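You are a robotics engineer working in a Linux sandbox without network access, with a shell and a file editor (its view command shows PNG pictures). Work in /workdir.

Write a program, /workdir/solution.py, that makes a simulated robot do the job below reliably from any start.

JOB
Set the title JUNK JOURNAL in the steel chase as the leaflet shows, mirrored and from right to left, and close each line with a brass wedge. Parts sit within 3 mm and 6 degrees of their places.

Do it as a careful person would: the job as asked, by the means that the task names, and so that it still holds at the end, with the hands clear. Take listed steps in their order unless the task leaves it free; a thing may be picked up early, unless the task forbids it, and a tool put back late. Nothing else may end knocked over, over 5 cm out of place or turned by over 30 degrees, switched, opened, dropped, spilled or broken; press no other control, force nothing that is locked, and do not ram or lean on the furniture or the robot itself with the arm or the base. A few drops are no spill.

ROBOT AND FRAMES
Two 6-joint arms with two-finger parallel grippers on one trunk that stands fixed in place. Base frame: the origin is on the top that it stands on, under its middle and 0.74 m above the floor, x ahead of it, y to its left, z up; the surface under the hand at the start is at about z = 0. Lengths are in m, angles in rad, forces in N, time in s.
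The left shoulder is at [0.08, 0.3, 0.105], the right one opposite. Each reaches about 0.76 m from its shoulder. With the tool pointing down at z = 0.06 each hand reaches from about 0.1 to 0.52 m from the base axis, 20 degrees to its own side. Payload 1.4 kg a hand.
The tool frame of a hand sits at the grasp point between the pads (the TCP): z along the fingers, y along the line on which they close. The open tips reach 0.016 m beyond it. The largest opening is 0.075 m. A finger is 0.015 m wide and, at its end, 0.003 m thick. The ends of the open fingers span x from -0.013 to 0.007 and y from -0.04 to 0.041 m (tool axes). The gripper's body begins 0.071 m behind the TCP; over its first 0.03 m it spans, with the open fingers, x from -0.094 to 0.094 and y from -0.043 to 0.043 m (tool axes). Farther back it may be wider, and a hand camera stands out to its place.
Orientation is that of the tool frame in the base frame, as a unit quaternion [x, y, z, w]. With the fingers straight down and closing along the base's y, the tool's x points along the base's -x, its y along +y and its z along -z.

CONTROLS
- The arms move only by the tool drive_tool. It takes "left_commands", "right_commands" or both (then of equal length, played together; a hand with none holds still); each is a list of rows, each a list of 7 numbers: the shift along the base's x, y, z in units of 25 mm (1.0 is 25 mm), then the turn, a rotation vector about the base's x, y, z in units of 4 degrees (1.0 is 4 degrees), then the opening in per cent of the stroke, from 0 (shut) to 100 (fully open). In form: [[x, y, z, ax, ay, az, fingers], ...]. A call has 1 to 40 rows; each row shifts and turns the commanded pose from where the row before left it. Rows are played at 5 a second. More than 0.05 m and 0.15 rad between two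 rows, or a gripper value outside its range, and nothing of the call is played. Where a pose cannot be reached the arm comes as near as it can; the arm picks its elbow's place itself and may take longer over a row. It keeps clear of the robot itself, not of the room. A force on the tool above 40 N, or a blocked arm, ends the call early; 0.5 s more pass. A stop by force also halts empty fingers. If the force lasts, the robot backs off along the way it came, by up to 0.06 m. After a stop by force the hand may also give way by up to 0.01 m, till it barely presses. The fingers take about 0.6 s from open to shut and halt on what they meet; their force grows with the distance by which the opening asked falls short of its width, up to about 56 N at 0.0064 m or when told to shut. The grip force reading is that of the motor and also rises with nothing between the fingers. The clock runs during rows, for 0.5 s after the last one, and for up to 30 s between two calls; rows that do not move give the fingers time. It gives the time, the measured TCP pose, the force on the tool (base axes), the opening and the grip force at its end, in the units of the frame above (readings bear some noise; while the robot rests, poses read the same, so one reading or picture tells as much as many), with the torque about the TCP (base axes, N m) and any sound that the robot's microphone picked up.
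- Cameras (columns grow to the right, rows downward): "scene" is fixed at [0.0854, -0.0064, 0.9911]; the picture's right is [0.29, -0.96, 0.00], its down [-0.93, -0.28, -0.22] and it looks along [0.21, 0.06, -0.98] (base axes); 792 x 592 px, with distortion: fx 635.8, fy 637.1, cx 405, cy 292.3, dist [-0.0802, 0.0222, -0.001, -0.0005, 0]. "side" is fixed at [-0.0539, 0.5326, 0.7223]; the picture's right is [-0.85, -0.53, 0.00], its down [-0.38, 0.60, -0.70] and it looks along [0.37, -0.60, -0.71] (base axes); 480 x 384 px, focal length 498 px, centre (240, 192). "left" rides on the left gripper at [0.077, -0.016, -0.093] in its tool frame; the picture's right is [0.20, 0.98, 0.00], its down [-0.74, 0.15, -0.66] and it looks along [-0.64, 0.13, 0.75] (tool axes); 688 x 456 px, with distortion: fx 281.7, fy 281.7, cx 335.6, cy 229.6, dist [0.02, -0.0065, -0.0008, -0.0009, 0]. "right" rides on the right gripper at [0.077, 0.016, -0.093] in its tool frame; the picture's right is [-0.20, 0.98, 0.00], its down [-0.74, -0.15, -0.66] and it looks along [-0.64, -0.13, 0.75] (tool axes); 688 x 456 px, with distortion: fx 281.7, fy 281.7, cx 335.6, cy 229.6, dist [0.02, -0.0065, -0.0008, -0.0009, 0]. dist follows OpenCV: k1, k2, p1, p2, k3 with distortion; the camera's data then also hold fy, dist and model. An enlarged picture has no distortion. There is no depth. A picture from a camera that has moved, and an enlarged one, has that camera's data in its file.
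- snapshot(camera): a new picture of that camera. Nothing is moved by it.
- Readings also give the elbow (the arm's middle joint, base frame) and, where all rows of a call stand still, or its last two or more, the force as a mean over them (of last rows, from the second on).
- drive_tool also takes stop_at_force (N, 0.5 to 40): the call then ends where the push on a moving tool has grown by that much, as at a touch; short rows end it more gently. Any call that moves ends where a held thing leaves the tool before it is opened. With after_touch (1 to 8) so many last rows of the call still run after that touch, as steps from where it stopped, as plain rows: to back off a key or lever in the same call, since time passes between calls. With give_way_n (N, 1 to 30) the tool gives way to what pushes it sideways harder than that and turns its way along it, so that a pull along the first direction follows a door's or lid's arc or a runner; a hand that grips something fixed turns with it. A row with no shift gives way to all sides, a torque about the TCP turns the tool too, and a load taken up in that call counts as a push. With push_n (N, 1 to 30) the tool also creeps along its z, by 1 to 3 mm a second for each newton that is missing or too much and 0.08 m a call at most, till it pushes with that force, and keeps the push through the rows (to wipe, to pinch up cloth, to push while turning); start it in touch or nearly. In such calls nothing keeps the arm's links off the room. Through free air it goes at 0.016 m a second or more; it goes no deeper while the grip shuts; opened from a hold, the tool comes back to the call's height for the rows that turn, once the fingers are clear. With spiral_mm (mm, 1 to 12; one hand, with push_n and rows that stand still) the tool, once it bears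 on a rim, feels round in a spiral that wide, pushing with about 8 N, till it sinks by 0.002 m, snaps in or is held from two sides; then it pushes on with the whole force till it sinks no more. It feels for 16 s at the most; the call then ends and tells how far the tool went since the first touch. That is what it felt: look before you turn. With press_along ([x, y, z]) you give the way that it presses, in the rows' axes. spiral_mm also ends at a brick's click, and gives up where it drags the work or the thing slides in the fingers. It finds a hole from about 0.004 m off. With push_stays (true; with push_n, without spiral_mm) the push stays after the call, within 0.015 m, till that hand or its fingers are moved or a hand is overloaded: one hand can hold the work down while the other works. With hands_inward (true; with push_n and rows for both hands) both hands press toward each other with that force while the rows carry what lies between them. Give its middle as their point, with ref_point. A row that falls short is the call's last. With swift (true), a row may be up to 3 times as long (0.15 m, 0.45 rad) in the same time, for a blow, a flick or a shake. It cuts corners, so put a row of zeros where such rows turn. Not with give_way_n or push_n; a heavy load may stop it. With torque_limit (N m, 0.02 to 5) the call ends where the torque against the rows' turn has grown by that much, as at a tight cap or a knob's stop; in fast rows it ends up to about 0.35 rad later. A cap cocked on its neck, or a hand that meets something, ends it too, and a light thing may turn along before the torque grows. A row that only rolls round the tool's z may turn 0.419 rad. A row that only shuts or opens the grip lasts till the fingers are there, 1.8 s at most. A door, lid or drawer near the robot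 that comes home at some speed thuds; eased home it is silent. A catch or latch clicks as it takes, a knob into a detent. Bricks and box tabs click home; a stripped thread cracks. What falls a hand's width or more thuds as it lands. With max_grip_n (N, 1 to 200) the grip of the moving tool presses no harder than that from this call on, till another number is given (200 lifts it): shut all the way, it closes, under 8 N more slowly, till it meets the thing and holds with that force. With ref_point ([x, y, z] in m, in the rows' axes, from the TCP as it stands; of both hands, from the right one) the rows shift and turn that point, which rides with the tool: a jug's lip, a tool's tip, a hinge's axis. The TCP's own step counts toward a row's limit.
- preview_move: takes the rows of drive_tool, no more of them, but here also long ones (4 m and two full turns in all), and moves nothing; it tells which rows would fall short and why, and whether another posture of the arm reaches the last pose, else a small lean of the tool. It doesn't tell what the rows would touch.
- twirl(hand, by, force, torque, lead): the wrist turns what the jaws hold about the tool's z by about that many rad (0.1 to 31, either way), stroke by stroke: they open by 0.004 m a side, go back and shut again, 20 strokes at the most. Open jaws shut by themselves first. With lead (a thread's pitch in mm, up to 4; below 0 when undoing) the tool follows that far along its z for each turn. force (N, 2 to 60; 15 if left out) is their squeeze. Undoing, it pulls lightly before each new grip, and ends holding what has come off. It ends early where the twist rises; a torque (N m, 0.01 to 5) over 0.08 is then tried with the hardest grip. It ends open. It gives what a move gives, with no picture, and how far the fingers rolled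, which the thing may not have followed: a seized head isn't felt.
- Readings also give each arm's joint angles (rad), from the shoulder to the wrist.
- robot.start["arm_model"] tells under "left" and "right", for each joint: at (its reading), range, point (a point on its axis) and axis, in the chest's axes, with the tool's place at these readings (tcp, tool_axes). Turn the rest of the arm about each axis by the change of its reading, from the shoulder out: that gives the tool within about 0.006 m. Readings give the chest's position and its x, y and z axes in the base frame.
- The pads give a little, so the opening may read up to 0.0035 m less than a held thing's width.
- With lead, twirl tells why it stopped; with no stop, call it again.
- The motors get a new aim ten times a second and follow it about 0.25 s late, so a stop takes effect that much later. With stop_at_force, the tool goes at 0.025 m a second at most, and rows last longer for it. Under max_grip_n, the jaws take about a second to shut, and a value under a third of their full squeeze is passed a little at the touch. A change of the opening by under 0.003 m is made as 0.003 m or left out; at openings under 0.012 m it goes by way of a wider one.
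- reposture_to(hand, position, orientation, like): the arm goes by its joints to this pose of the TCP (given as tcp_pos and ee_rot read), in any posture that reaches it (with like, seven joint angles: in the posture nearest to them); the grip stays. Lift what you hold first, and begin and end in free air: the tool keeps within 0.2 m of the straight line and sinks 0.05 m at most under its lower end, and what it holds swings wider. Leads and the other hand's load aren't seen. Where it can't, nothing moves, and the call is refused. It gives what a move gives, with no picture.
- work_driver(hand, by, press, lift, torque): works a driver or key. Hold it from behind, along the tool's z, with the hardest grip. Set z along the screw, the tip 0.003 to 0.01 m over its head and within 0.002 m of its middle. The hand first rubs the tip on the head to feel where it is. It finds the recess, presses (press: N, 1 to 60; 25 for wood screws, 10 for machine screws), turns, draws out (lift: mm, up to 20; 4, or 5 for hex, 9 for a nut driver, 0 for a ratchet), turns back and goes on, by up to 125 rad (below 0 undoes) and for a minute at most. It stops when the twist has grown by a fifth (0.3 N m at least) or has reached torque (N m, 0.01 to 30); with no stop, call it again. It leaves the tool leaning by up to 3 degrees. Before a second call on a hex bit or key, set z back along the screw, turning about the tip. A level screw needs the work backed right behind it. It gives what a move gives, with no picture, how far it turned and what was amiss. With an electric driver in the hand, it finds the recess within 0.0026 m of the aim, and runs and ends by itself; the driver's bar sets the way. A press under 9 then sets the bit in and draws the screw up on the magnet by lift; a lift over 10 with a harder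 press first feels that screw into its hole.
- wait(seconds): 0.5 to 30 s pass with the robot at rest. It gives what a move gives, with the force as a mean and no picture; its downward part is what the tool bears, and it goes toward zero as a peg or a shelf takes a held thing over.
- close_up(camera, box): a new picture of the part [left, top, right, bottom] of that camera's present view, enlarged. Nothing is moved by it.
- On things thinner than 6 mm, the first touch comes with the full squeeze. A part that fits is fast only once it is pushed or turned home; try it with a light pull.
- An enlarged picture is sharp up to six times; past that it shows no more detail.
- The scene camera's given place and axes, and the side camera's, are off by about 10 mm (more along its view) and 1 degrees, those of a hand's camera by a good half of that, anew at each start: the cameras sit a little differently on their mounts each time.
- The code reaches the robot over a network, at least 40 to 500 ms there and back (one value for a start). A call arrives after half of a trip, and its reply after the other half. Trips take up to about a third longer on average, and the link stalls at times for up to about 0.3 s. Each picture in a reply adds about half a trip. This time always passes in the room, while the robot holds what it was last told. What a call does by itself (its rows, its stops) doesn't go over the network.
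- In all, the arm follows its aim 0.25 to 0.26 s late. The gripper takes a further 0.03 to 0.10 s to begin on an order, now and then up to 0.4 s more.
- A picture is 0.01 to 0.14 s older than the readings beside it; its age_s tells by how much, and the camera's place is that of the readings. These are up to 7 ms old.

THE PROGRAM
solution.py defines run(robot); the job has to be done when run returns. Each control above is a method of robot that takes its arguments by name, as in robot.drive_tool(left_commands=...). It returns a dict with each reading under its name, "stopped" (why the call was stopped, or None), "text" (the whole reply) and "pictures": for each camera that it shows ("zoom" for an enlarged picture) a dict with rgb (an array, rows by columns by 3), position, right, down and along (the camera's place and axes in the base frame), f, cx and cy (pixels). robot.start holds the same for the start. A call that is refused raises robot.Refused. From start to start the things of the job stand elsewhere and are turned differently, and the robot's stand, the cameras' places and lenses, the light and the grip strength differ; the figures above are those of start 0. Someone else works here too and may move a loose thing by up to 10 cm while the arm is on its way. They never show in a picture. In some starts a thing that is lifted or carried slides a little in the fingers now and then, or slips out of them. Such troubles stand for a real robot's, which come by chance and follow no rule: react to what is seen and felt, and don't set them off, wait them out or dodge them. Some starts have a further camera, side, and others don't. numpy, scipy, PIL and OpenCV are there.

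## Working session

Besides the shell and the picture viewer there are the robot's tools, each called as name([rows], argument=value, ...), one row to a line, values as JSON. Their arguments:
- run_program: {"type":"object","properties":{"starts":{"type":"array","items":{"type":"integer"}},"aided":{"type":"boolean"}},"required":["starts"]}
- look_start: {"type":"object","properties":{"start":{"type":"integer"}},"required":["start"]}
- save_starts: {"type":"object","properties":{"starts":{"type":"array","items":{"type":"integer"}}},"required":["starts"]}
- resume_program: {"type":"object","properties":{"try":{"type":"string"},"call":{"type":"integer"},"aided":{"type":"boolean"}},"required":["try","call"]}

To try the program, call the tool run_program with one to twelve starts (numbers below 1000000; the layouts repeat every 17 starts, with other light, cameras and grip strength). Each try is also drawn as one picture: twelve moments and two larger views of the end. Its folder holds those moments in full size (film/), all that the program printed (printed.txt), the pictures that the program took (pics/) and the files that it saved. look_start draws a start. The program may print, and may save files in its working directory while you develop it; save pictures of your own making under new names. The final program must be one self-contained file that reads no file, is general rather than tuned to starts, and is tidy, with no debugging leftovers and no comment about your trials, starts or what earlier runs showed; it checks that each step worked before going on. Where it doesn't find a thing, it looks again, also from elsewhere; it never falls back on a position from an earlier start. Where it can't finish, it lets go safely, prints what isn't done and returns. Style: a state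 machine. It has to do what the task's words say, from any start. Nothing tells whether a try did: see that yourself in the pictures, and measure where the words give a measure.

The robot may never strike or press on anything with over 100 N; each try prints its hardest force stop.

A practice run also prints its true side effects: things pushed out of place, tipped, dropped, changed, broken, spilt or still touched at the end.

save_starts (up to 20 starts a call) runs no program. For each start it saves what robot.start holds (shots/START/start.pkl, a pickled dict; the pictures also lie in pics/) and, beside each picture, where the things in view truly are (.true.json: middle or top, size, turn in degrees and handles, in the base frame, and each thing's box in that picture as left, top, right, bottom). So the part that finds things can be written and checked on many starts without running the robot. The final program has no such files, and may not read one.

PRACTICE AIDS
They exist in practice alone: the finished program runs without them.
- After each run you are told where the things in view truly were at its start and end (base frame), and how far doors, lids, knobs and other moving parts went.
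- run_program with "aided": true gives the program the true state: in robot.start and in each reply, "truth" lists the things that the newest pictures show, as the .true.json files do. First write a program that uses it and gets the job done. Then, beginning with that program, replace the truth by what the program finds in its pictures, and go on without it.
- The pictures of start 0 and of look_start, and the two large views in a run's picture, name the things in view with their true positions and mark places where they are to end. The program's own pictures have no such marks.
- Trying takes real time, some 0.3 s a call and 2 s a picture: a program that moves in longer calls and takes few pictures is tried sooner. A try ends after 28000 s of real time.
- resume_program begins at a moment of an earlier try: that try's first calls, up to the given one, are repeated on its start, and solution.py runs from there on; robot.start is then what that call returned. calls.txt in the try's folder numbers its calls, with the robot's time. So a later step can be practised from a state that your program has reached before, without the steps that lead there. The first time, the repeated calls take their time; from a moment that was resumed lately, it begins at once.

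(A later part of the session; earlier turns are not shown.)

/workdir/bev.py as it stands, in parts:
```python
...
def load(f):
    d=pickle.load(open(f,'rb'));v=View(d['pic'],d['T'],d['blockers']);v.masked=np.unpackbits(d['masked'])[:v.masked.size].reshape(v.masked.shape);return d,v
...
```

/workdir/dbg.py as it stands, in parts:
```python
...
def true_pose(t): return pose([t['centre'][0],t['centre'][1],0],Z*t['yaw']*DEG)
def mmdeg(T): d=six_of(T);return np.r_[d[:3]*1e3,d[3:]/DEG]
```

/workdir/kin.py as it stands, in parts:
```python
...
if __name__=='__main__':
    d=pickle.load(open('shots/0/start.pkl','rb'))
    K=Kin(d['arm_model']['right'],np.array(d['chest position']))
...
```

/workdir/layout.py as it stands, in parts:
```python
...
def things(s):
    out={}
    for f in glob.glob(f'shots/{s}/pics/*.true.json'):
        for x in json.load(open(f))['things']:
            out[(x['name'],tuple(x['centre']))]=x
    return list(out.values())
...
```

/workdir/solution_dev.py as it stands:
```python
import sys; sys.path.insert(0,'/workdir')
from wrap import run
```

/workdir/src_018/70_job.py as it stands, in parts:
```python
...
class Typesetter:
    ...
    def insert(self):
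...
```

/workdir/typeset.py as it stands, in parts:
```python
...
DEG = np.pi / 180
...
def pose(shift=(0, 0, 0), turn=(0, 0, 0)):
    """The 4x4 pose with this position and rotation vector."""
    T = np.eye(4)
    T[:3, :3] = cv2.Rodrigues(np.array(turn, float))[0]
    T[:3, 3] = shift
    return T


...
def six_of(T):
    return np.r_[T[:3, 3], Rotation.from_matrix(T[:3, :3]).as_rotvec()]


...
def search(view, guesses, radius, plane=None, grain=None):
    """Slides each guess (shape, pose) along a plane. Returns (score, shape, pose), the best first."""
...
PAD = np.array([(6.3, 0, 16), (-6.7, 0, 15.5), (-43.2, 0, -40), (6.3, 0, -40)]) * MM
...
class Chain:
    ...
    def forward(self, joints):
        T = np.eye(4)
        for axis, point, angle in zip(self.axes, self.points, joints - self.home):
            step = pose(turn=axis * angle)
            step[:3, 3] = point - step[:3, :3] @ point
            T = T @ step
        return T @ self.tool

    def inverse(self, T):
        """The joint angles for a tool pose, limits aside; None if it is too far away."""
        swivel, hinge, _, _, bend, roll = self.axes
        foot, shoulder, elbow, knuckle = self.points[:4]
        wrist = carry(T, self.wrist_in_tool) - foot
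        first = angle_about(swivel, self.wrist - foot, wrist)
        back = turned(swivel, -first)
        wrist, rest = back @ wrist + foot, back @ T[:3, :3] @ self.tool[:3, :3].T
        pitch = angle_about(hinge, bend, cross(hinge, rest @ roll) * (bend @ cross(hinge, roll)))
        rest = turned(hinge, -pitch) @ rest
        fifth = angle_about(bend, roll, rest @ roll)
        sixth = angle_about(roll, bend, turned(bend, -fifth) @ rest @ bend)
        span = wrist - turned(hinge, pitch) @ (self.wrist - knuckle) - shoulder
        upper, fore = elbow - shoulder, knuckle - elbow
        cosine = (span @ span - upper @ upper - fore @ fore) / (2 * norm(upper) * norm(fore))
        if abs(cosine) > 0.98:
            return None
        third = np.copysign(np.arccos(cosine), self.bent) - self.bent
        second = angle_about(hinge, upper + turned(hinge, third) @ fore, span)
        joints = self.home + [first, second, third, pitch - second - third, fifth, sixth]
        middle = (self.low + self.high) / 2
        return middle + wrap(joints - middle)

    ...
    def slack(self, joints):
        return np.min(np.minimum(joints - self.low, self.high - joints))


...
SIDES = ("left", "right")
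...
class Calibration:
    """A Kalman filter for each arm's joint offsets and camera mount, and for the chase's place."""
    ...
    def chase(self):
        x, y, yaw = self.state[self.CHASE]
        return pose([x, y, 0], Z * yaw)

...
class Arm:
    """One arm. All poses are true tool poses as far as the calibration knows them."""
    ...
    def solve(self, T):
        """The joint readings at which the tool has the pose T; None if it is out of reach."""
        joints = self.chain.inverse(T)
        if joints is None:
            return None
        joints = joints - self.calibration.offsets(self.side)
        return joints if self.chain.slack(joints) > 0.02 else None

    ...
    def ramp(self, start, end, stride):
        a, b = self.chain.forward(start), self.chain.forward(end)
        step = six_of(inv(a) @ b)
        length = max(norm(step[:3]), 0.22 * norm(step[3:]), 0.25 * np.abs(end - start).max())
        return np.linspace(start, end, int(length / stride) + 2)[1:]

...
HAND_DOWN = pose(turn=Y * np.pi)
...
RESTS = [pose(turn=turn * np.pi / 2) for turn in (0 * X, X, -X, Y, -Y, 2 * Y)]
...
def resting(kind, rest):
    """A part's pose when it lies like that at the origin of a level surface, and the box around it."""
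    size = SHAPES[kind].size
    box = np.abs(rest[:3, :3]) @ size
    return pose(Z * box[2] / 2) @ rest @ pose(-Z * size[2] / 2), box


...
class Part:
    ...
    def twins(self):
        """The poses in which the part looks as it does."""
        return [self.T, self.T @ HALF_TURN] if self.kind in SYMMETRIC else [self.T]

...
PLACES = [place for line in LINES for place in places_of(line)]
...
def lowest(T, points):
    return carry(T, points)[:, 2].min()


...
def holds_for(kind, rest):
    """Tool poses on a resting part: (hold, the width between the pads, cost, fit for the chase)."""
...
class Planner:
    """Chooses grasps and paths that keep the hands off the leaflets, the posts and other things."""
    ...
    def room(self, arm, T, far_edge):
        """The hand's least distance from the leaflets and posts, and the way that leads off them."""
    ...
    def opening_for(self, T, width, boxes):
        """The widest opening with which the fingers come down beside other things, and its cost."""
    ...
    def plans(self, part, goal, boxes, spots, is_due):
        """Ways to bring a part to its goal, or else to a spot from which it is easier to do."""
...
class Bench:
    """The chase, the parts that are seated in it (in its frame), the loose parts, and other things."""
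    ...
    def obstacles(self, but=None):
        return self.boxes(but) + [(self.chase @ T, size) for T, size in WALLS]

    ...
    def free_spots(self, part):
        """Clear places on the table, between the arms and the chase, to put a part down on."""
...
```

View /workdir/pics/ov.png

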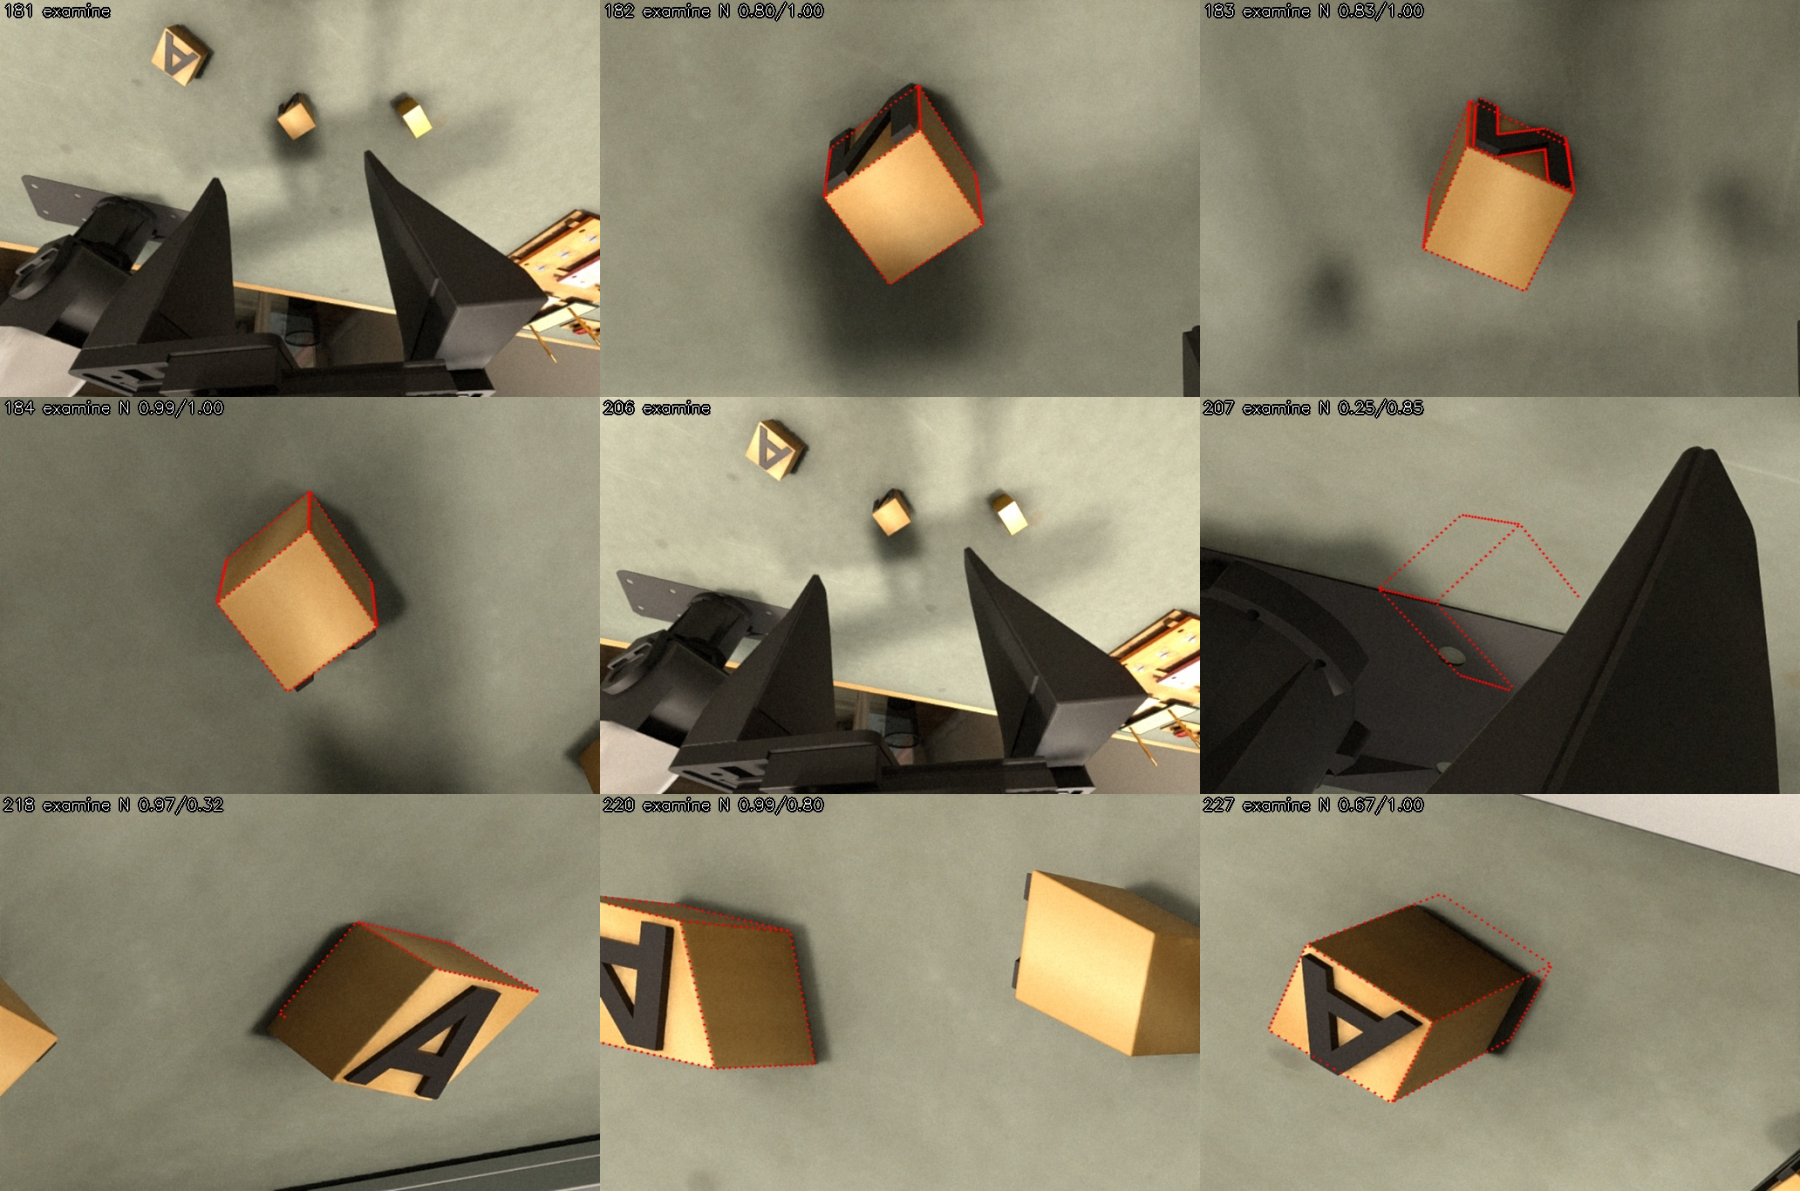

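```bash
cd /workdir && cat p1.py; cat layout.py; cat bev.py; cat ed.py; cat dbg.py | head -40
```

```text
from dbg import *
import pickle,layout,time,sys,types
for s in range(17):
    d=pickle.load(open(f'shots/{s}/start.pkl','rb'));rb=types.SimpleNamespace(start=d);cal=Calibration()
    arms=[Arm(rb,sd,cal) for sd in SIDES];P=Planner(arms);TH=layout.things(s)
    C=true_pose([x for x in TH if 'chase' in x['name']][0]);parts=[Part(kind_of(t),true_pose(t)) for t in TH if kind_of(t)]
    out=[];t0=time.time()
    for pl in PLACES:
        for hop in range(3):
            best=None
            for p in [p for p in parts if p.kind==pl.kind]:
                boxes=[(o.T,o.shape.size) for o in parts if o is not p]+[(C,CHASE_SIZE)]
                spots=[p.T[:3,3]]+[np.array([x,y,0]) for x in (.2,.26) for y in (-.08,0,.08,-.25)]
                for q in P.plans(p,C@pl.T,boxes,spots,True):
                    if best is None or q.cost<best.cost:best=q
            if best is None: out.append(pl.kind+':NONE');break
            lean=np.degrees(np.arcsin(-best.hold[2,0]))
            out.append('%s%s%s%+.0f/%.1f'%(pl.kind,'' if best.is_final else '~',best.arm.side[0],lean,best.cost))
            if best.is_final: parts.remove(best.part);break
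            best.part.T=best.goal
    print(s,' '.join(out),'%.0fs'%(time.time()-t0))
import pickle, json, numpy as np, cv2, glob
def things(s):
    out={}
    for f in glob.glob(f'shots/{s}/pics/*.true.json'):
        for x in json.load(open(f))['things']:
            out[(x['name'],tuple(x['centre']))]=x
    return list(out.values())
if __name__=='__main__':
  ims=[]
  for s in range(17):
    im=np.full((340,660,3),255,np.uint8)
    P=lambda x,y:(int(280-y*450),int(320-x*450))
    for y in (.3,-.3): cv2.circle(im,P(.06,y),15,(0,0,0),2)
    cv2.circle(im,P(0,0),20,(0,0,0),1)
    T=things(s)
    n=0
    for x in T:
        c=np.array(x['centre'][:2]);a=np.radians(x['yaw']);R=np.array([[np.cos(a),-np.sin(a)],[np.sin(a),np.cos(a)]])
        q=[c+R@(np.array(x['size'][:2])*k/2) for k in [(1,1),(1,-1),(-1,-1),(-1,1)]]
        cv2.polylines(im,[np.array([P(*v) for v in q])],True,(0,0,0))
        if 'letter' in x['name'] or 'wedge' in x['name']:
            n+=1
            cv2.putText(im,x['name'].split()[1][0].upper(),P(*(c+[0,-.015])),0,.45,(255,0,0),1)
        if x['tilt']: print(s,x)
    print(s,n,set(x['name'] for x in T if 'letter' not in x['name']))
    cv2.putText(im,str(s),(10,30),0,1,(0,0,255),2)
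    cv2.rectangle(im,(0,0),(659,339),(0,0,0))
    ims.append(im)
  ims.append(np.zeros_like(ims[0]))
  cv2.imwrite('pics/layouts.png',np.vstack([np.hstack(ims[r*3:r*3+3]) for r in range(6)]))
from dbg import *
import pickle,glob,random
from scipy.optimize import least_squares
def load(f):
    d=pickle.load(open(f,'rb'));v=View(d['pic'],d['T'],d['blockers']);v.masked=np.unpackbits(d['masked'])[:v.masked.size].reshape(v.masked.shape);return d,v
if __name__=='__main__':
  random.seed(1);fs=glob.glob('runs/019_start10[2567]/ov/*.pkl');random.shuffle(fs);D=[]
  P0,A0,_=CHASE.edges
  grp=np.where(np.abs(P0[:,0])>.1,0,np.where(np.abs(P0[:,1])>.06,1,np.where(np.abs(A0[:,0])>.5,2,np.where(P0[:,1]>0,3,4))))
  N=np.cross(A0,Z)*np.where(grp<2,1,-1)[:,None]
  for f in fs:
    d,v=load(f);m=[m for m in d['matches'] if m[0]=='C']
    if not m or v.eye[2]>.4: continue
    _,T,s=max(m,key=lambda m:m[2])
    if s<.65: continue
    pts=carry(T,P0);keep=v.shows(pts)&v.unblocked(pts)
    if keep.sum()<120: continue
    e=Outline(pts[keep],A0[keep]@T[:3,:3].T,CHASE.edges.side[keep]@T[:3,:3].T)
    sc=v.pixels_per_metre(T[:3,3]);t,n,ok=nearest_edges(v,e,'brightness',max(2.5,.9e-3*sc))
    idx=np.nonzero(keep)[0][ok];v.rgb=None;v.masked=None;D.append((v,T,idx,t[ok],n[ok]))
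    if len(D)>=160: break
  def model(q,eye,idx):
    r,th,tho,w,l1,l2,dy=q;g=grp[idx];n=N[idx]
    p=P0[idx]+n*np.choose(g,[.4,.4,w,l1,l2])[:,None]*MM+np.outer((g>=2)*np.sign(P0[idx,1])*dy*MM,Y)
    axis=p-r*MM*(n+Z);ray=eye-axis;a=np.sum(ray*n,1);b=ray[:,2]
    ang=np.where(a>0,np.where(g<2,tho,th),np.arctan2(-a,b))
    return axis+r*MM*(n*np.cos(ang)[:,None]+np.outer(np.sin(ang),Z))
  def resid(q,flat=False):
    out=[]
    for v,T,idx,t,n in D:
        p=model(q,carry(inv(T),v.eye),idx);f=lambda x:np.sum((v.project(carry(T@nudge(x),p))-t)*n,1)
        e=f(np.zeros(6));Jm=np.array([(f(x)-e)/1e-5 for x in np.eye(6)*1e-5]).T;w=np.ones(len(e))
        for _ in range(4):
            x=np.linalg.lstsq(np.r_[Jm*w[:,None],np.eye(6)*50],np.r_[-e*w,np.zeros(6)],rcond=None)[0];rr=e+Jm@x;w=1/np.sqrt(1+(rr/.6)**2)
        out.append(rr)
    return np.concatenate(out)
  q0=np.array([0,.7,.7,0,0,0,0.]);print(len(D),'base',np.median(np.abs(resid(q0))))
  s=least_squares(resid,[.8,.6,.6,.3,.3,.3,0],loss='cauchy',f_scale=.5,diff_step=1e-2,x_scale=.3,max_nfev=12)
  print('r th tho w l1 l2 dy',s.x,np.median(np.abs(s.fun)))
def sub(path, old, new):
    path='/workdir/src/'+{'h':'10_head','s':'20_shapes','v':'30_view','c':'40_chain','a':'50_arm','p':'60_plan','b':'65_bench','j':'70_job'}[path]+'.py'
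    s=open(path).read()
    assert s.count(old)==1, (path, s.count(old), old)
    open(path,'w').write(s.replace(old,new))
def cut(path, first, upto, new):
    path='/workdir/src/'+{'h':'10_head','s':'20_shapes','v':'30_view','c':'40_chain','a':'50_arm','p':'60_plan','b':'65_bench','j':'70_job'}[path]+'.py'
    s=open(path).read();assert s.count(first)==1,(first,s.count(first));a=s.index(first);b=s.index(upto,a+1) if upto else len(s)
    open(path,'w').write(s[:a]+new+s[b:])
import cv2, numpy as np
from typeset import *
np.set_printoptions(precision=2,suppress=True,linewidth=170)
def canvas(v): return np.ascontiguousarray(v.rgb[:,:,::-1].clip(0,255).astype(np.uint8))
def draw(v,shape,T,im=None,col=(0,0,255),r=12):
    im=canvas(v) if im is None else im
    for u in v.project(v.edges_of(shape,T).points):
        cv2.circle(im,(int(u[0]*16),int(u[1]*16)),r,col,-1,cv2.LINE_AA,4)
    return im
def crop(v,im,p,half=.03,out=240):
    u=v.project(p);h=half*v.pixels_per_metre(np.array(p));s=out/(2*h)
    return cv2.warpAffine(im,np.array([[s,0,out/2-s*u[0]],[0,s,out/2-s*u[1]]]),(out,out),flags=cv2.INTER_AREA)
def sheet(ims,name,n=6):
    h=max(i.shape[0] for i in ims);w=max(i.shape[1] for i in ims)
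    ims=[np.pad(i,((0,h-i.shape[0]),(0,w-i.shape[1]),(0,0))) for i in ims]
    ims+=[np.zeros_like(ims[0])]*(-len(ims)%n)
    cv2.imwrite('/workdir/pics/'+name+'.png',np.vstack([np.hstack(ims[i:i+n]) for i in range(0,len(ims),n)]))
def label(im,t,y=14): cv2.putText(im,t,(3,y),0,.45,(0,0,0),3);cv2.putText(im,t,(3,y),0,.45,(255,255,255),1);return im
def kind_of(t): return 'W' if 'wedge' in t['name'] else t['name'].split()[1].upper() if 'letter' in t['name'] else None
def true_pose(t): return pose([t['centre'][0],t['centre'][1],0],Z*t['yaw']*DEG)
def mmdeg(T): d=six_of(T);return np.r_[d[:3]*1e3,d[3:]/DEG]
```

```bash
cd /workdir && for s in 111 112 114 117 125; do echo "#### $s"; grep -B14 -A3 "doesn't enter" runs/020_start$s/log.txt | grep -v "pic \|move err" | cut -c1-190; done; echo; grep -B14 -A3 "doesn't enter" runs/020_start113/log.txt | grep -v "pic \|move err" | cut -c1-190
```

```text
#### 111
 381.1 seating [-44.   28.6  15.9  -0.4   0.3   0.5] aim [-40.   30.2  19.5]
 385.3    settle err [-0.3  0.7 -1.7 -0.3 -0.2 -0. ] F [0.6 0.3 0.5]
 385.3 held [-1.3 -0.1 -1.6  0.   1.3 -0. ] kept 0.53/0.28 TRUE wed [0.409, -0.372, 0.03] yaw 92.0 tilt 2
 385.3 seating [-41.3  29.8  17.8  -0.3   0.3   0.1] aim [-40.   30.2  19.5]
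 389.1    settle err [-0.2  0.6 -1.2 -0.1 -0.1  0. ] F [ 0.1 -0.2 -0.2]
 389.1 held [-1.3 -0.1 -1.6  0.   1.3 -0. ] kept 0.55/0.28 TRUE wed [0.409, -0.374, 0.03] yaw 92.0 tilt 2
 389.1 seating [-40.2  30.   18.3  -0.2   0.1   0. ] aim [-40.   30.2  19.5]
 389.1 == lower 4 right cpu 49 call 197
 394.0    settle err [ 2.5 -0.4  7.7  1.1  0.3 -0.1] F [0.7 0.7 3.9]
 394.0 held [-1.3 -0.1 -1.6  0.   1.3 -0. ] kept 0.61/0.25 TRUE wed [0.412, -0.374, 0.027] yaw 92.0 tilt 2
 394.0 seating [-39.7  33.2  14.7   1.1  -0.2   0.1] aim [-40.   30.2   7. ]
 394.0 PRINT lower: the part doesn't enter the slot
 394.0 == recover 4 right cpu 49 call 199
 395.8    grip 24.4 force 50.9
 395.8 == carry 4 right cpu 49 call 200
#### 112
 128.0 seating [35.4 29.4 18.5  0.1 -0.1  0.1] aim [34.6 30.2 19.5]
 131.9    settle err [-0.5 -0.9 -0.1 -0.2  0.2 -0.1] F [-1.3 -0.5  0.1]
 131.9 held [-0.5  0.1 -0.2 -0.  -0.3  0. ] kept 0.70/0.68 TRUE  j  [0.397, -0.034, 0.031] yaw -87.0 tilt 1
 131.9 seating [35.7 29.8 19.5  0.  -0.2  0.1] aim [34.6 30.2 19.5]
 135.6    settle err [ 0.1  0.5 -0.5 -0.1  0.  -0.1] F [-1.7  0.  -0.4]
 135.6 held [-0.5  0.1 -0.2 -0.  -0.3  0. ] kept 0.72/0.68 TRUE  j  [0.398, -0.032, 0.03] yaw -87.0 tilt 1
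 135.6 seating [34.4 30.3 18.8 -0.1 -0.   0. ] aim [34.6 30.2 19.5]
 135.6 == lower 0 right cpu 35 call 81
 140.8    settle err [ 2.3  3.5  8.9  1.1 -0.9 -0.3] F [-1.  -0.7  1.1]
 140.8 held [-0.5  0.1 -0.2 -0.  -0.3  0. ] kept 0.71/0.68 TRUE  j  [0.4, -0.032, 0.028] yaw -87.0 tilt 2
 140.8 seating [33.7 32.7 16.5  1.1  1.   0.2] aim [38.6 30.2  7. ]
 140.8 PRINT lower: the part doesn't enter the slot
 140.8 == recover 0 right cpu 35 call 83
 142.5    grip 24.3 force 59.8
 142.5 == carry 0 right cpu 35 call 84
--
 317.3 seating [-5.9 29.5 14.9 -0.3  0.1  0.3] aim [-4.6 30.2 19.5]
 321.3    settle err [-0.2  1.6  0.5  0.   0.2 -0. ] F [-0.7  1.9 -0.5]
 321.3 held [-0.5 -0.5 -1.9  0.  -0.2 -0. ] kept 0.70/0.64 TRUE  n  [0.396, 0.007, 0.032] yaw 93.0 tilt 1
 321.3 seating [-6.1 30.3 20.1  0.   0.2  0.1] aim [-4.6 30.2 19.5]
 325.0    settle err [ 0.3  0.   0.4 -0.   0.2  0.2] F [-1.8  1.7 -0.5]
 325.0 held [-0.5 -0.5 -1.9  0.  -0.2 -0. ] kept 0.72/0.64 TRUE  n  [0.396, 0.006, 0.032] yaw 93.0 tilt 1
 325.0 seating [-4.6 30.3 20.1  0.1  0.1 -0.3] aim [-4.6 30.2 19.5]
 325.0 == lower 2 left cpu 39 call 163
 330.1    settle err [ 1.5  0.8  8.4 -0.8 -0.4 -0.1] F [-1.7  1.7  1.4]
 330.1 held [-0.5 -0.5 -1.9  0.  -0.2 -0. ] kept 0.72/0.63 TRUE  n  [0.398, 0.003, 0.028] yaw 94.0 tilt 1
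 330.1 seating [-1.5 32.4 15.4  0.7 -0.4  0.2] aim [-0.6 30.2  7. ]
 330.1 PRINT lower: the part doesn't enter the slot
 330.1 == recover 2 left cpu 39 call 165
 331.9    grip 24.3 force 60.2
 331.9 == carry 2 left cpu 39 call 166
#### 114
 809.0 seating [-71.4 -32.5  17.   -0.   -0.2  -0. ] aim [-71.8 -30.2  19.5]
 812.9    settle err [-0.7 -1.  -1.3 -0.1  0.2  0.1] F [-1.3 -1.3 -1. ]
 812.9 held [-0.6  0.1  1.5 -0.   1.5  0. ] kept 0.86/0.34 TRUE wed [0.306, 0.124, 0.029] yaw -77.0 tilt 1
 812.9 seating [-70.9 -31.4  18.3  -0.   -0.1   0. ] aim [-71.8 -30.2  19.5]
 816.6    settle err [0.7 0.4 0.2 0.1 0.  0. ] F [-0.7 -0.1 -1.3]
 816.6 held [-0.6  0.1  1.5 -0.   1.5  0. ] kept 1.00/0.25 TRUE wed [0.307, 0.126, 0.03] yaw -77.0 tilt 1
 816.6 seating [-72.  -29.6  19.3   0.1  -0.    0. ] aim [-71.8 -30.2  19.5]
 816.6 == lower 12 right cpu 28 call 381
 821.1    settle err [ 1.5  1.8  9.1  0.7 -0.9 -0.3] F [-0.4 -0.8  1.4]
 821.1 held [-0.6  0.1  1.5 -0.   1.5  0. ] kept 1.00/0.20 TRUE wed [0.309, 0.127, 0.027] yaw -77.0 tilt 2
 821.1 seating [-73.3 -27.6  16.4   0.7   1.   -0. ] aim [-71.5 -30.2   7. ]
 821.1 PRINT lower: the part doesn't enter the slot
 821.1 == recover 12 right cpu 28 call 383
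 822.6    grip 24.5 force 51.8
 822.6 == carry 12 right cpu 28 call 384
#### 117
 635.4 seating [  4.  -30.7  19.4   0.4  -0.3   0.3] aim [  5.4 -30.2  19.5]
 639.8    settle err [-0.6  0.9 -0.3  0.2 -0.   0.2] F [-2.2  0.6 -1. ]
 639.8 held [ 0.5 -0.2  0.8  0.1  1.7 -0.1] kept 0.75/0.66 TRUE  r  [0.351, -0.004, 0.031] yaw -93.0 tilt 1
 639.8 seating [  5.4 -31.7  19.2  -0.2   0.   -0.3] aim [  5.4 -30.2  19.5]
 643.8    settle err [ 0.3  0.1  0.5  0.1  0.1 -0. ] F [-1.2  1.  -2.2]
 643.8 held [ 0.5 -0.2  0.8  0.1  1.7 -0.1] kept 0.77/0.67 TRUE  r  [0.353, -0.004, 0.032] yaw -92.0 tilt 1
 643.8 seating [  5.4 -30.1  19.9  -0.1   0.   -0.1] aim [  5.4 -30.2  19.5]
 643.8 == lower 8 left cpu 36 call 285
 649.0    settle err [ 2.3 -0.2  8.2 -1.1 -0.4 -0.1] F [-0.7  0.9  2.2]
 649.0 held [ 0.5 -0.2  0.8  0.1  1.7 -0.1] kept 0.83/0.66 TRUE  r  [0.356, -0.008, 0.028] yaw -92.0 tilt 2
 649.0 seating [  9.  -26.7  15.6   1.3  -0.5   0.3] aim [  9.4 -30.2   7. ]
 649.0 PRINT lower: the part doesn't enter the slot
 649.0 == recover 8 left cpu 36 call 287
 651.0    grip 24.3 force 51.1
 651.0 == carry 8 left cpu 36 call 288
#### 125
 977.8 == line_up 11 right cpu 31 call 379
 985.7    settle err [-0.9  0.8  0.2  0.2 -0.1  0. ] F [-1.5  0.4  0.5]
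 985.7 held [ 0.1  0.4  1.1 -0.1  0.2  0. ] kept 0.89/0.45 TRUE  l  [0.478, -0.079, 0.032] yaw 89.0 tilt 1
 985.7 seating [-59.9 -28.4  19.4   0.2   0.2   0. ] aim [-59.6 -30.2  19.5]
 990.2    settle err [-0.6  1.8 -1.3  0.4 -0.1 -0.2] F [ 1.8  0.1 -0.7]
 990.2 held [ 0.1  0.4  1.1 -0.1  0.2  0. ] kept 0.91/0.41 TRUE  l  [0.479, -0.078, 0.031] yaw 89.0 tilt 0
 990.2 seating [-58.8 -29.9  17.9   0.3   0.1   0.2] aim [-59.6 -30.2  19.5]
 990.2 == lower 11 right cpu 31 call 383
 995.9    settle err [ 2.  -0.5  7.3 -0.8  0.5  0.2] F [-1.  -0.3  0.1]
 995.9 held [ 0.1  0.4  1.1 -0.1  0.2  0. ] kept 1.00/0.41 TRUE  l  [0.483, -0.076, 0.027] yaw 88.0 tilt 1
 995.9 seating [-57.1 -33.2  14.7  -1.2  -0.9  -0.4] aim [-55.6 -30.2   7. ]
 995.9 PRINT lower: the part doesn't enter the slot
 995.9 == recover 11 right cpu 31 call 385
 998.3    grip 24.5 force 57.1
 998.3 == carry 11 right cpu 31 call 386

 250.9 seating [-41.9  29.3  17.2  -0.4   0.3   0.2] aim [-40.   30.2  19.5]
 254.9    settle err [ 0.   0.8 -0.3 -0.1 -0.1 -0. ] F [ 1.6 -0.2  0.1]
 254.9 held [-0.5 -0.2  0.4 -0.   0.   0. ] kept 1.00/0.26 TRUE wed [0.415, -0.272, 0.031] yaw -87.0 tilt 1
 254.9 seating [-40.6  29.5  18.6   0.1   0.1  -0.2] aim [-40.   30.2  19.5]
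 258.6    settle err [-0.4 -0.5 -0.3 -0.1  0.1 -0.1] F [-1.  -0.5 -0.5]
 258.6 held [-0.5 -0.2  0.4 -0.   0.   0. ] kept 0.97/0.26 TRUE wed [0.416, -0.272, 0.032] yaw -87.0 tilt 1
 258.6 seating [-39.4  30.5  20.1  -0.2   0.1   0.3] aim [-40.   30.2  19.5]
 258.6 == lower 4 right cpu 18 call 131
 263.4    settle err [ 2.2 -0.8  7.8  1.   0.2  0.4] F [1.2 0.7 3.2]
 263.4 held [-0.5 -0.2  0.4 -0.   0.   0. ] kept 0.97/0.28 TRUE wed [0.418, -0.273, 0.027] yaw -88.0 tilt 1
 263.4 seating [-38.4  32.3  15.7   1.   -0.3  -0.5] aim [-40.   30.2   7. ]
 263.4 PRINT lower: the part doesn't enter the slot
 263.4 == recover 4 right cpu 18 call 133
 265.1    grip 24.4 force 58.0
 265.1 == carry 4 right cpu 18 call 134
```

```bash
cd /workdir && cat > p2.py <<'E'
from dbg import *
import pickle,layout,time,sys,types
s=116%17
d=pickle.load(open(f'shots/{s}/start.pkl','rb'));rb=types.SimpleNamespace(start=d);cal=Calibration()
arms=[Arm(rb,sd,cal) for sd in SIDES];P=Planner(arms);TH=layout.things(s)
b=Bench();b.chase=true_pose([x for x in TH if 'chase' in x['name']][0])
b.loose=[Part('W',pose([.279,-.545,0],Z*151*DEG)),Part('A',pose([.262,-.359,0],Z*67*DEG))]
p=Part('N',pose([.248,-.447,0],Z*-36*DEG)@resting('N',RESTS[2])[0]);b.loose.append(p)
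print(mmdeg(p.T),p.rest,b.free_spots(p))
goal=b.chase@PLACES[9].T
for arm in arms[1:]:
  for st in p.twins[:1]:
    for hold,width,cost,fc in holds_for(p.kind,Part(p.kind,st).rest):
        c=P.cost(arm,st@hold)
        if c<np.inf: print(mmdeg(inv(HAND_DOWN)@st@hold)[3:],'%.2f %.2f'%(cost,c),P.opening_for(st@hold,width,b.obstacles(p)),'low lying %.0f upright %.0f pad %.1f'%(1e3*lowest(st@hold,P.bulk),1e3*lowest(hold,P.bulk),1e3*lowest(hold,PAD)))
print(len(P.plans(p,goal,b.obstacles(p),b.free_spots(p),True)))
E
python p2.py
```

```text
[ 241.17 -456.4    12.68  -86.76   28.19  -28.19] 2 [array([ 0.24, -0.46,  0.  ]), array([ 0.18, -0.37,  0.  ]), array([ 0.25, -0.27,  0.  ]), array([ 0.25, -0.16,  0.  ]), array([ 0.25, -0.06,  0.  ]), array([ 0.35, -0.16,  0.  ]), array([ 0.35, -0.06,  0.  ])]
[ 12.56 -38.65  34.51] 0.24 0.00 (np.float64(0.03925), 0.0) low lying 34 upright -38 pad 11.6
[ 12.56 -38.65  34.51] 1.24 0.00 (np.float64(0.03925), 0.0) low lying 42 upright -38 pad 11.6
[  9.42 -29.    35.16] 0.14 0.00 (np.float64(0.03925), 0.0) low lying 54 upright -38 pad 11.6
[  9.42 -29.    35.16] 1.14 0.00 (np.float64(0.03925), 0.0) low lying 62 upright -38 pad 11.6
[  6.28 -19.34  35.63] 0.06 0.00 (np.float64(0.03925), 0.0) low lying 72 upright -38 pad 11.6
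[  6.28 -19.34  35.63] 1.06 0.00 (np.float64(0.03925), 0.0) low lying 80 upright -38 pad 11.6
[ 3.14 -9.67 35.91] 0.02 0.00 (np.float64(0.03925), 0.0) low lying 78 upright -38 pad 11.6
[ 3.14 -9.67 35.91] 1.02 0.00 (np.float64(0.03925), 0.0) low lying 86 upright -38 pad 11.6
[ 0.  0. 36.] 0.00 0.00 (np.float64(0.03925), 0.0) low lying 79 upright -38 pad 11.6
[ 0.  0. 36.] 1.00 0.00 (np.float64(0.03925), 0.0) low lying 87 upright -38 pad 11.6
[-3.14  9.67 35.91] 0.02 0.00 (np.float64(0.03925), 0.0) low lying 80 upright -38 pad 11.6
[-3.14  9.67 35.91] 1.02 0.00 (np.float64(0.03925), 0.0) low lying 88 upright -38 pad 11.6
[-6.28 19.34 35.63] 0.06 0.23 (np.float64(0.03925), 0.0) low lying 62 upright -38 pad 11.6
[-6.28 19.34 35.63] 1.06 0.25 (np.float64(0.03925), 0.0) low lying 70 upright -38 pad 11.6
[-14.13 -27.73 -52.72] 0.14 0.00 (np.float64(0.0379), 0.0) low lying 54 upright -122 pad -20.8
[-14.13 -27.73 -52.72] 1.14 0.00 (np.float64(0.0379), 0.0) low lying 62 upright -122 pad -21.3
[ -9.42 -18.49 -53.43] 0.06 0.00 (np.float64(0.0379), 0.0) low lying 72 upright -113 pad -13.2
[ -9.42 -18.49 -53.43] 1.06 0.00 (np.float64(0.0379), 0.0) low lying 80 upright -113 pad -13.3
[ -4.71  -9.25 -53.86] 0.02 0.00 (np.float64(0.0379), 0.0) low lying 78 upright -100 pad -4.8
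[ -4.71  -9.25 -53.86] 1.02 0.00 (np.float64(0.0379), 0.0) low lying 86 upright -100 pad -4.5
[ -0.   0. -54.] 0.00 0.00 (np.float64(0.0379), 0.0) low lying 79 upright -84 pad 3.9
[ -0.   0. -54.] 1.00 0.00 (np.float64(0.0379), 0.0) low lying 87 upright -83 pad 4.5
[  4.71   9.25 -53.86] 0.02 0.00 (np.float64(0.0379), 0.0) low lying 80 upright -65 pad 3.0
[  4.71   9.25 -53.86] 1.02 0.00 (np.float64(0.0379), 0.0) low lying 88 upright -64 pad 4.2
[  9.42  18.49 -53.43] 0.06 0.00 (np.float64(0.0379), 0.0) low lying 62 upright -44 pad 2.3
[  9.42  18.49 -53.43] 1.06 0.00 (np.float64(0.0379), 0.0) low lying 70 upright -42 pad 4.0
[ 14.13  27.73 -52.72] 0.16 0.00 (np.float64(0.0379), 0.0) low lying 42 upright -21 pad 2.2
[ 14.13  27.73 -52.72] 1.14 0.00 (np.float64(0.0379), 0.0) low lying 50 upright -19 pad 3.9
[ 18.83  36.95 -51.72] 1.24 0.00 (np.float64(0.0379), 0.0) low lying 29 upright 4 pad 3.4
[ 43.63 -22.23 119.88] 0.24 0.25 (np.float64(0.0379), 0.0) low lying 34 upright -5 pad 5.1
[ 43.63 -22.23 119.88] 1.24 0.28 (np.float64(0.0379), 0.0) low lying 42 upright -4 pad 6.0
[ 32.84 -16.73 122.56] 0.14 0.00 (np.float64(0.0379), 0.0) low lying 54 upright -26 pad 1.2
[ 32.84 -16.73 122.56] 1.14 0.00 (np.float64(0.0379), 0.0) low lying 62 upright -25 pad 1.7
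[ 21.95 -11.18 124.47] 0.06 0.00 (np.float64(0.0379), 0.0) low lying 72 upright -45 pad -10.1
[ 21.95 -11.18 124.47] 1.06 0.00 (np.float64(0.0379), 0.0) low lying 80 upright -45 pad -10.0
[ 10.99  -5.6  125.62] 0.02 0.00 (np.float64(0.0379), 0.0) low lying 78 upright -63 pad -20.7
[ 10.99  -5.6  125.62] 1.02 0.00 (np.float64(0.0379), 0.0) low lying 86 upright -64 pad -21.0
[  0.   0. 126.] 0.00 0.00 (np.float64(0.0379), 0.0) low lying 79 upright -79 pad -30.1
[  0.   0. 126.] 1.00 0.00 (np.float64(0.0379), 0.0) low lying 87 upright -80 pad -30.8
[-10.99   5.6  125.62] 0.02 0.00 (np.float64(0.0379), 0.0) low lying 80 upright -92 pad -38.3
[-10.99   5.6  125.62] 1.02 0.00 (np.float64(0.0379), 0.0) low lying 88 upright -93 pad -39.4
[-21.95  11.18 124.47] 0.06 0.00 (np.float64(0.0379), 0.0) low lying 62 upright -101 pad -44.7
[-21.95  11.18 124.47] 1.06 0.00 (np.float64(0.0379), 0.0) low lying 70 upright -103 pad -46.4
[-32.84  16.73 122.56] 0.16 0.00 (np.float64(0.0379), 0.0) low lying 42 upright -108 pad -49.8
[-32.84  16.73 122.56] 1.14 0.00 (np.float64(0.0379), 0.0) low lying 50 upright -109 pad -51.5
[-43.63  22.23 119.88] 1.24 0.00 (np.float64(0.0379), 0.0) low lying 29 upright -111 pad -54.0
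0
```

```bash
cd /workdir && python xerr.py 020; grep -h "SLIP" runs/020*/log.txt | cut -c1-200 | head; for f in runs/020*/log.txt; do echo $f $(grep -c "== inspect" $f) $(grep -c "== slide_home" $f) $(grep -c "detour" $f); done; grep -h " held " runs/020*/log.txt | grep -o "tilt [0-9]*" | sort | uniq -c | sort -k3 -n | head -20; grep -h "chase True" -B1 runs/020*/log.txt | grep -o " \(carry\|inspect\|calibrate\) C [0-9.]*" | awk '{k=$1" "int($3*20)/20; n[k]++} END{for(k in n) print k, n[k]}' | sort
```

```text
('cam+x', 20) 5 mean [ 0.6  0.1 -0.3 -1.2  0.6] sd [0.3 0.4 0.3 0.  0. ] xrange 0.2 1.0
('cam+x', 30) 27 mean [0.2 0.4 0.1 0.1 0.6] sd [0.6 0.5 0.3 1.  0.7] xrange -1.3 1.5
('cam+x', 40) 69 mean [ 0.5  0.   0.3 -0.5 -0.1] sd [0.5 0.5 0.5 0.8 0.6] xrange -1.4 1.4
('cam+x', 50) 105 mean [ 0.1 -0.1  0.1 -0.4  0. ] sd [1.  0.5 0.8 0.8 1. ] xrange -2.6 2.2
('cam+x', 60) 16 mean [-0.1  0.   0.  -0.7  0.9] sd [0.5 0.5 0.9 0.7 0.4] xrange -1.0 0.4
('cam-x', 20) 23 mean [-0.4 -0.4 -0.2  0.  -0.2] sd [0.6 0.4 0.5 0.5 0.4] xrange -1.5 0.8
('cam-x', 30) 51 mean [-0.2  0.2 -0.4 -0.2  0.1] sd [1.3 0.4 0.3 0.5 1.1] xrange -3.5 2.1
('cam-x', 40) 147 mean [-0.8  0.1 -0.   0.1  0.1] sd [2.5 0.5 0.5 0.7 1. ] xrange -8.8 2.0
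('cam-x', 50) 32 mean [-0.6 -0.2  0.5 -0.2  0.3] sd [0.5 0.5 0.3 0.7 0.7] xrange -1.6 0.5
('cam-x', 60) 6 mean [ 1.5 -0.1 -1.1 -0.5 -0.9] sd [0.4 0.3 0.3 0.  0. ] xrange 0.9 2.0
('cam-x', 70) 6 mean [ 0.4  0.2 -0.5 -0.2  0.3] sd [0.3 0.4 0.6 0.  0. ] xrange -0.1 1.0
 893.2 held [-0.8 -0.1  2.6  0.  -2.8  0. ] kept 0.40/0.65 best 0.78 SLIP [ 0.1 -0.1  2.3  0.  -4.4  0. ] open 24.4 TRUE wed [0.347, -0.34, 0.055] yaw -89.0 tilt 5
runs/020_start110/log.txt 2 6 2
runs/020_start111/log.txt 5 7 0
runs/020_start112/log.txt 3 8 5
runs/020_start113/log.txt 0 3 0
runs/020_start114/log.txt 1 7 3
runs/020_start115/log.txt 6 4 0
runs/020_start116/log.txt 3 2 1
runs/020_start117/log.txt 1 6 2
runs/020_start118/log.txt 0 0 0
runs/020_start120/log.txt 0 0 0
runs/020_start121/log.txt 1 2 0
runs/020_start125/log.txt 3 4 1
    179 tilt 0
    417 tilt 1
     46 tilt 2
      2 tilt 3
      1 tilt 5
calibrate 0.6 1
calibrate 0.85 2
calibrate 0.9 15
calibrate 0.95 40
calibrate 1 32
carry 0.75 2
carry 0.85 8
carry 0.9 21
carry 0.95 98
carry 1 10
inspect 0.7 2
inspect 0.8 2
inspect 0.85 6
inspect 0.9 23
inspect 0.95 59
inspect 1 8
```

```bash
cd /workdir && grep -A32 "left the tool" runs/020_start111/log.txt | grep -v "seat \|pic .* survey" | cut -c1-200; grep -B12 -A8 "doesn't sit" runs/020_start111/log.txt | grep -v "seat " | cut -c1-220
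```

```text
 257.4 STOPPED stopped in row 1 (right hand): the held thing left the tool; the commanded pose is now the measured one
 257.4 PRINT carry: stopped in row 1 (right hand): the held thing left the tool; the commanded pose is now the measured one
 257.4 == recover 4 right cpu 18 call 124
 258.9    grip 0.0 force 26.0
 258.9 == inspect 4 right cpu 18 call 125
 266.7    grip 75.1 force 0.0
 266.7    pic 61 inspect C 0.99/0.70 call 128
 266.7 chase True [ 397.8 -415.2    0.6    0.1    0.2  -88.2] ekf [ 396.4 -415.4  -88.2] off [  2.    2.6 -12.5 -48.8   3.6 -66.5]
 272.0    pic 62 inspect C 1.00/0.76 J 0.77/0.88 U 0.74/0.89 call 129
 272.0    pic 63 inspect C 0.96/0.69 call 131
 272.0 chase True [ 395.5 -414.4   -1.2   -0.3   -0.   -88.2] ekf [ 396.2 -415.1  -88.2] off [  1.7   1.8 -12.5 -48.8   3.3 -67. ]
 277.2    pic 64 inspect C 0.96/0.69 J 0.87/0.73 U 0.80/0.76 call 132
 277.2    pic 65 inspect C 0.96/0.81 call 134
 277.2 chase True [ 395.3 -414.9   -1.1    0.    -0.2  -88.2] ekf [ 395.9 -415.   -88.2] off [  1.8   1.5 -12.8 -48.4   3.4 -67.8]
 282.6    pic 66 inspect C 0.96/0.80 J 0.79/0.88 U 0.65/0.89 call 135
 282.6    pic 67 inspect C 0.99/0.71 call 137
 282.6 chase True [ 397.3 -415.3   -1.    -0.1    0.2  -88. ] ekf [ 396.2 -415.2  -88.2] off [  1.8   1.3 -13.  -48.7   4.  -66.2]
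 282.6    pic 68 inspect C 0.98/0.66 J 0.88/0.75 U 0.79/0.77 call 138
 567.8    pic 154 inspect C 0.97/0.70 J 0.93/0.74 U 0.67/0.89 call 285
 567.8    pic 155 inspect C 0.99/0.65 call 287
 567.8 chase True [ 396.4 -415.4   -0.9   -0.4    0.2  -88. ] ekf [ 395.8 -415.   -88.2] off [  1.7   1.  -11.6 -48.    4.  -69.3]
 567.8 PRINT inspect: a part doesn't sit in its place
 567.8    pic 156 inspect C 0.96/0.61 J 1.00/0.48 U 0.78/0.76 call 288
 567.8 == choose 6 right cpu 55 call 288
 567.8 PLAN O right cost 0.0 final from [ 368.  -464.3    7.3   -0.3    0.   -87.7] hold [  3.6   0.  -26.2   0.    0.    0. ] open 41
 567.8 == approach 6 right cpu 55 call 288
 577.1    pic 157 approach O 0.90/1.00 call 290
 577.1 part [ 366.8 -464.3    8.4   -0.4   -0.6  -88. ] hold err [  1.1   1.9 -41.4   0.1  -0.   -1. ] TRUE  o  [0.353, -0.462, 0.019] yaw -88.0 tilt 0
 577.1 == grasp 6 right cpu 56 call 290
 579.0    move err [-0.4  1.   1.3  0.1 -0.  -0.5] F [ 0.  -0.4  0.7]
```

```bash
cd /workdir && cat > solution.py <<'E'
import sys; sys.path.insert(0,'/workdir')
from typeset import *
import pickle,re
def run(robot):
    cal=Calibration();arms=[Arm(robot,s,cal) for s in SIDES];P=Planner(arms);arm=arms[1];rng=np.random.default_rng(0);out=[]
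    while len(out)<500:
        c=arm.chain.points[0]*[1,1,0] if len(out)%3 else np.zeros(3)
        a=rng.uniform(-1.7,1.7);r=rng.uniform(.07,.2)
        T=pose(c+[r*np.cos(a),r*np.sin(a),rng.choice([.026,.026,.075,.11])],Z*rng.uniform(-np.pi,np.pi))@HAND_DOWN@pose(turn=Y*rng.uniform(-40,40)*DEG)
        j=arm.solve(T)
        if j is None or arm.chain.slack(j)<.05: continue
        gap=P.room(arm,T,.47)[0]
        if not -.015<gap<.06: continue
        path=arm.ramp(arm.joints,j,.03)
        if len(path)>40: continue
        ps=[arm.chain.forward(q) for q in [arm.joints,*path]]
        rows=[np.r_[(b[:3,3]-a[:3,3])/.025,six_of(b@inv(a))[3:]/(4*DEG),55].tolist() for a,b in zip(ps,ps[1:])]
        try: t=robot.preview_move(right_commands=rows)['text']
        except robot.Refused as e: t='REFUSED '+str(e)
        out.append((T,j,gap,len(rows),t))
    pickle.dump(out,open('probe.pkl','wb'))
E
```

```text
(no output)
```

run_program(starts=[0])

```text
start 0: the program ran to its end; ended at 84 s after 500 calls; force stops 0; side effects: none; picture: runs/022_start0/film.png
truly, at the start (base frame, m): type chase middle [0.361, 0.056, 0.008], turned 1.0 degrees; letter j block middle [0.373, -0.313, 0.012], turned -57.0 degrees; letter u block middle [0.355, 0.183, 0.012], turned -147.0 degrees; letter n block middle [0.397, -0.059, 0.012], turned -43.0 degrees; letter k block middle [0.31, 0.289, 0.012], turned -47.0 degrees; brass wedge middle [0.179, -0.142, 0.011], turned 94.0 degrees; letter j block middle [0.21, 0.116, 0.012], turned 79.0 degrees; letter o block middle [0.373, -0.217, 0.012], turned 9.0 degrees; letter u block middle [0.203, -0.023, 0.012], turned 81.0 degrees; letter r block middle [0.261, 0.28, 0.012], turned 139.0 degrees;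 letter n block middle [0.503, 0.004, 0.012], turned 144.0 degrees; letter a block middle [0.455, -0.064, 0.012], turned 63.0 degrees; letter l block middle [0.488, -0.143, 0.012], turned 89.0 degrees; brass wedge middle [0.269, -0.196, 0.011], turned -58.0 degrees; purple ticket pack middle [0.257, 0.345, 0.007], turned -87.0 degrees; green ticket pack middle [0.257, 0.419, 0.007], turned -94.0 degrees
truly, at the end (base frame, m): type chase middle [0.361, 0.056, 0.008], turned 1.0 degrees; letter j block middle [0.373, -0.313, 0.012], turned -57.0 degrees; letter u block middle [0.355, 0.183, 0.012], turned -147.0 degrees; letter n block middle [0.397, -0.059, 0.012], turned -43.0 degrees; letter k block middle [0.31, 0.289, 0.012], turned -47.0 degrees; brass wedge middle [0.179, -0.142, 0.011], turned 94.0 degrees; letter j block middle [0.21, 0.116, 0.012], turned 79.0 degrees; letter o block middle [0.373, -0.217, 0.012], turned 9.0 degrees; letter u block middle [0.203, -0.023, 0.012], turned 81.0 degrees; letter r block middle [0.261, 0.28, 0.012], turned 139.0 degrees; letter n block middle [0.503, 0.004, 0.012], turned 144.0 degrees; letter a block middle [0.455, -0.064, 0.012], turned 63.0 degrees; letter l block middle [0.488, -0.143, 0.012], turned 89.0 degrees; brass wedge middle [0.269, -0.196, 0.011], turned -58.0 degrees; purple ticket pack middle [0.257, 0.345, 0.007], turned -87.0 degrees; green ticket pack middle [0.257, 0.419, 0.007], turned -94.0 degrees
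```

```bash
cd /workdir && cp solution_dev.py solution.py && cat > q1.py <<'E'
from dbg import *
import pickle,re,collections,types
out=pickle.load(open('runs/022_start0/probe.pkl','rb'))
d=pickle.load(open('shots/0/start.pkl','rb'));cal=Calibration();arms=[Arm(types.SimpleNamespace(start=d),s,cal) for s in SIDES];P=Planner(arms);arm=arms[1]
print(collections.Counter(re.sub(r'[-\d.]+','#',t)[:150] for *_,t in out).most_common(8))
D=[]
for T,j,gap,n,t in out:
    m=re.search(r'fall short: rows? (.*?) \(',t);bad=bool(m) and str(n) in re.findall(r'\d+',m.group(1))[-1:]
    D.append((T,j,gap,bad,bool(m)))
for sh in (0,1):
  print('shoulder' if sh else 'pole')
  for lo in range(-15,60,5):
    g=[x for x in D if lo<=x[2]*1e3<lo+5 and (x[0][1,3]<-.17)==sh];print(lo,len(g),sum(x[3] for x in g),sum(x[4] for x in g))
pickle.dump(D,open('probe_d.pkl','wb'))
print(arm.chain.points)
E
python q1.py
```

```text
[('every row is in reach', 302), ("right hand would fall short: row # (row #: the arm would meet the robot's body; short by # m and # rad; no clear posture reaches the last pose from he", 79), ("right hand would fall short: row #, # (row #: the arm would meet the robot's body; short by # m and # rad; no clear posture reaches the last pose from", 58), ("right hand would fall short: row #, #, # (row #: the arm would meet the robot's body; short by # m and # rad; no clear posture reaches the last pose f", 21), ("right hand would fall short: row #, #, #, # (row #: the arm would meet the robot's body; short by # m and # rad; no clear posture reaches the last pos", 11), ("right hand would fall short: row #, #, #, #, # (row #: the arm would meet the robot's body; short by # m and # rad; no clear posture reaches the last ", 5), ("right hand would fall short: row #, #, #, #, #, # (row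 #: the arm would meet the robot's body; short by # m and # rad; no clear posture reaches the la", 5), ("right hand would fall short: row #, #, #, # (row #: the arm would meet the robot's body; short by # m and # rad; another posture of the arm reaches th", 4)]
pole
-15 15 14 14
-10 18 13 13
-5 11 8 8
0 12 5 5
5 14 6 6
10 11 7 7
15 10 6 6
20 10 2 2
25 19 6 6
30 14 3 4
35 17 3 3
40 16 0 0
45 15 4 4
50 17 4 4
55 17 1 1
shoulder
-15 14 13 13
-10 24 18 18
-5 24 16 17
0 30 19 19
5 25 17 17
10 20 9 9
15 24 6 6
20 20 8 8
25 23 1 1
30 17 3 3
35 18 4 4
40 6 0 0
45 8 0 0
50 13 0 0
55 18 0 0
[[ 0.06 -0.3   0.06]
 [ 0.08 -0.3   0.1 ]
 [ 0.19 -0.3   0.34]
 [ 0.45 -0.3   0.36]
 [ 0.48 -0.3   0.29]
 [ 0.44 -0.3   0.25]]
```

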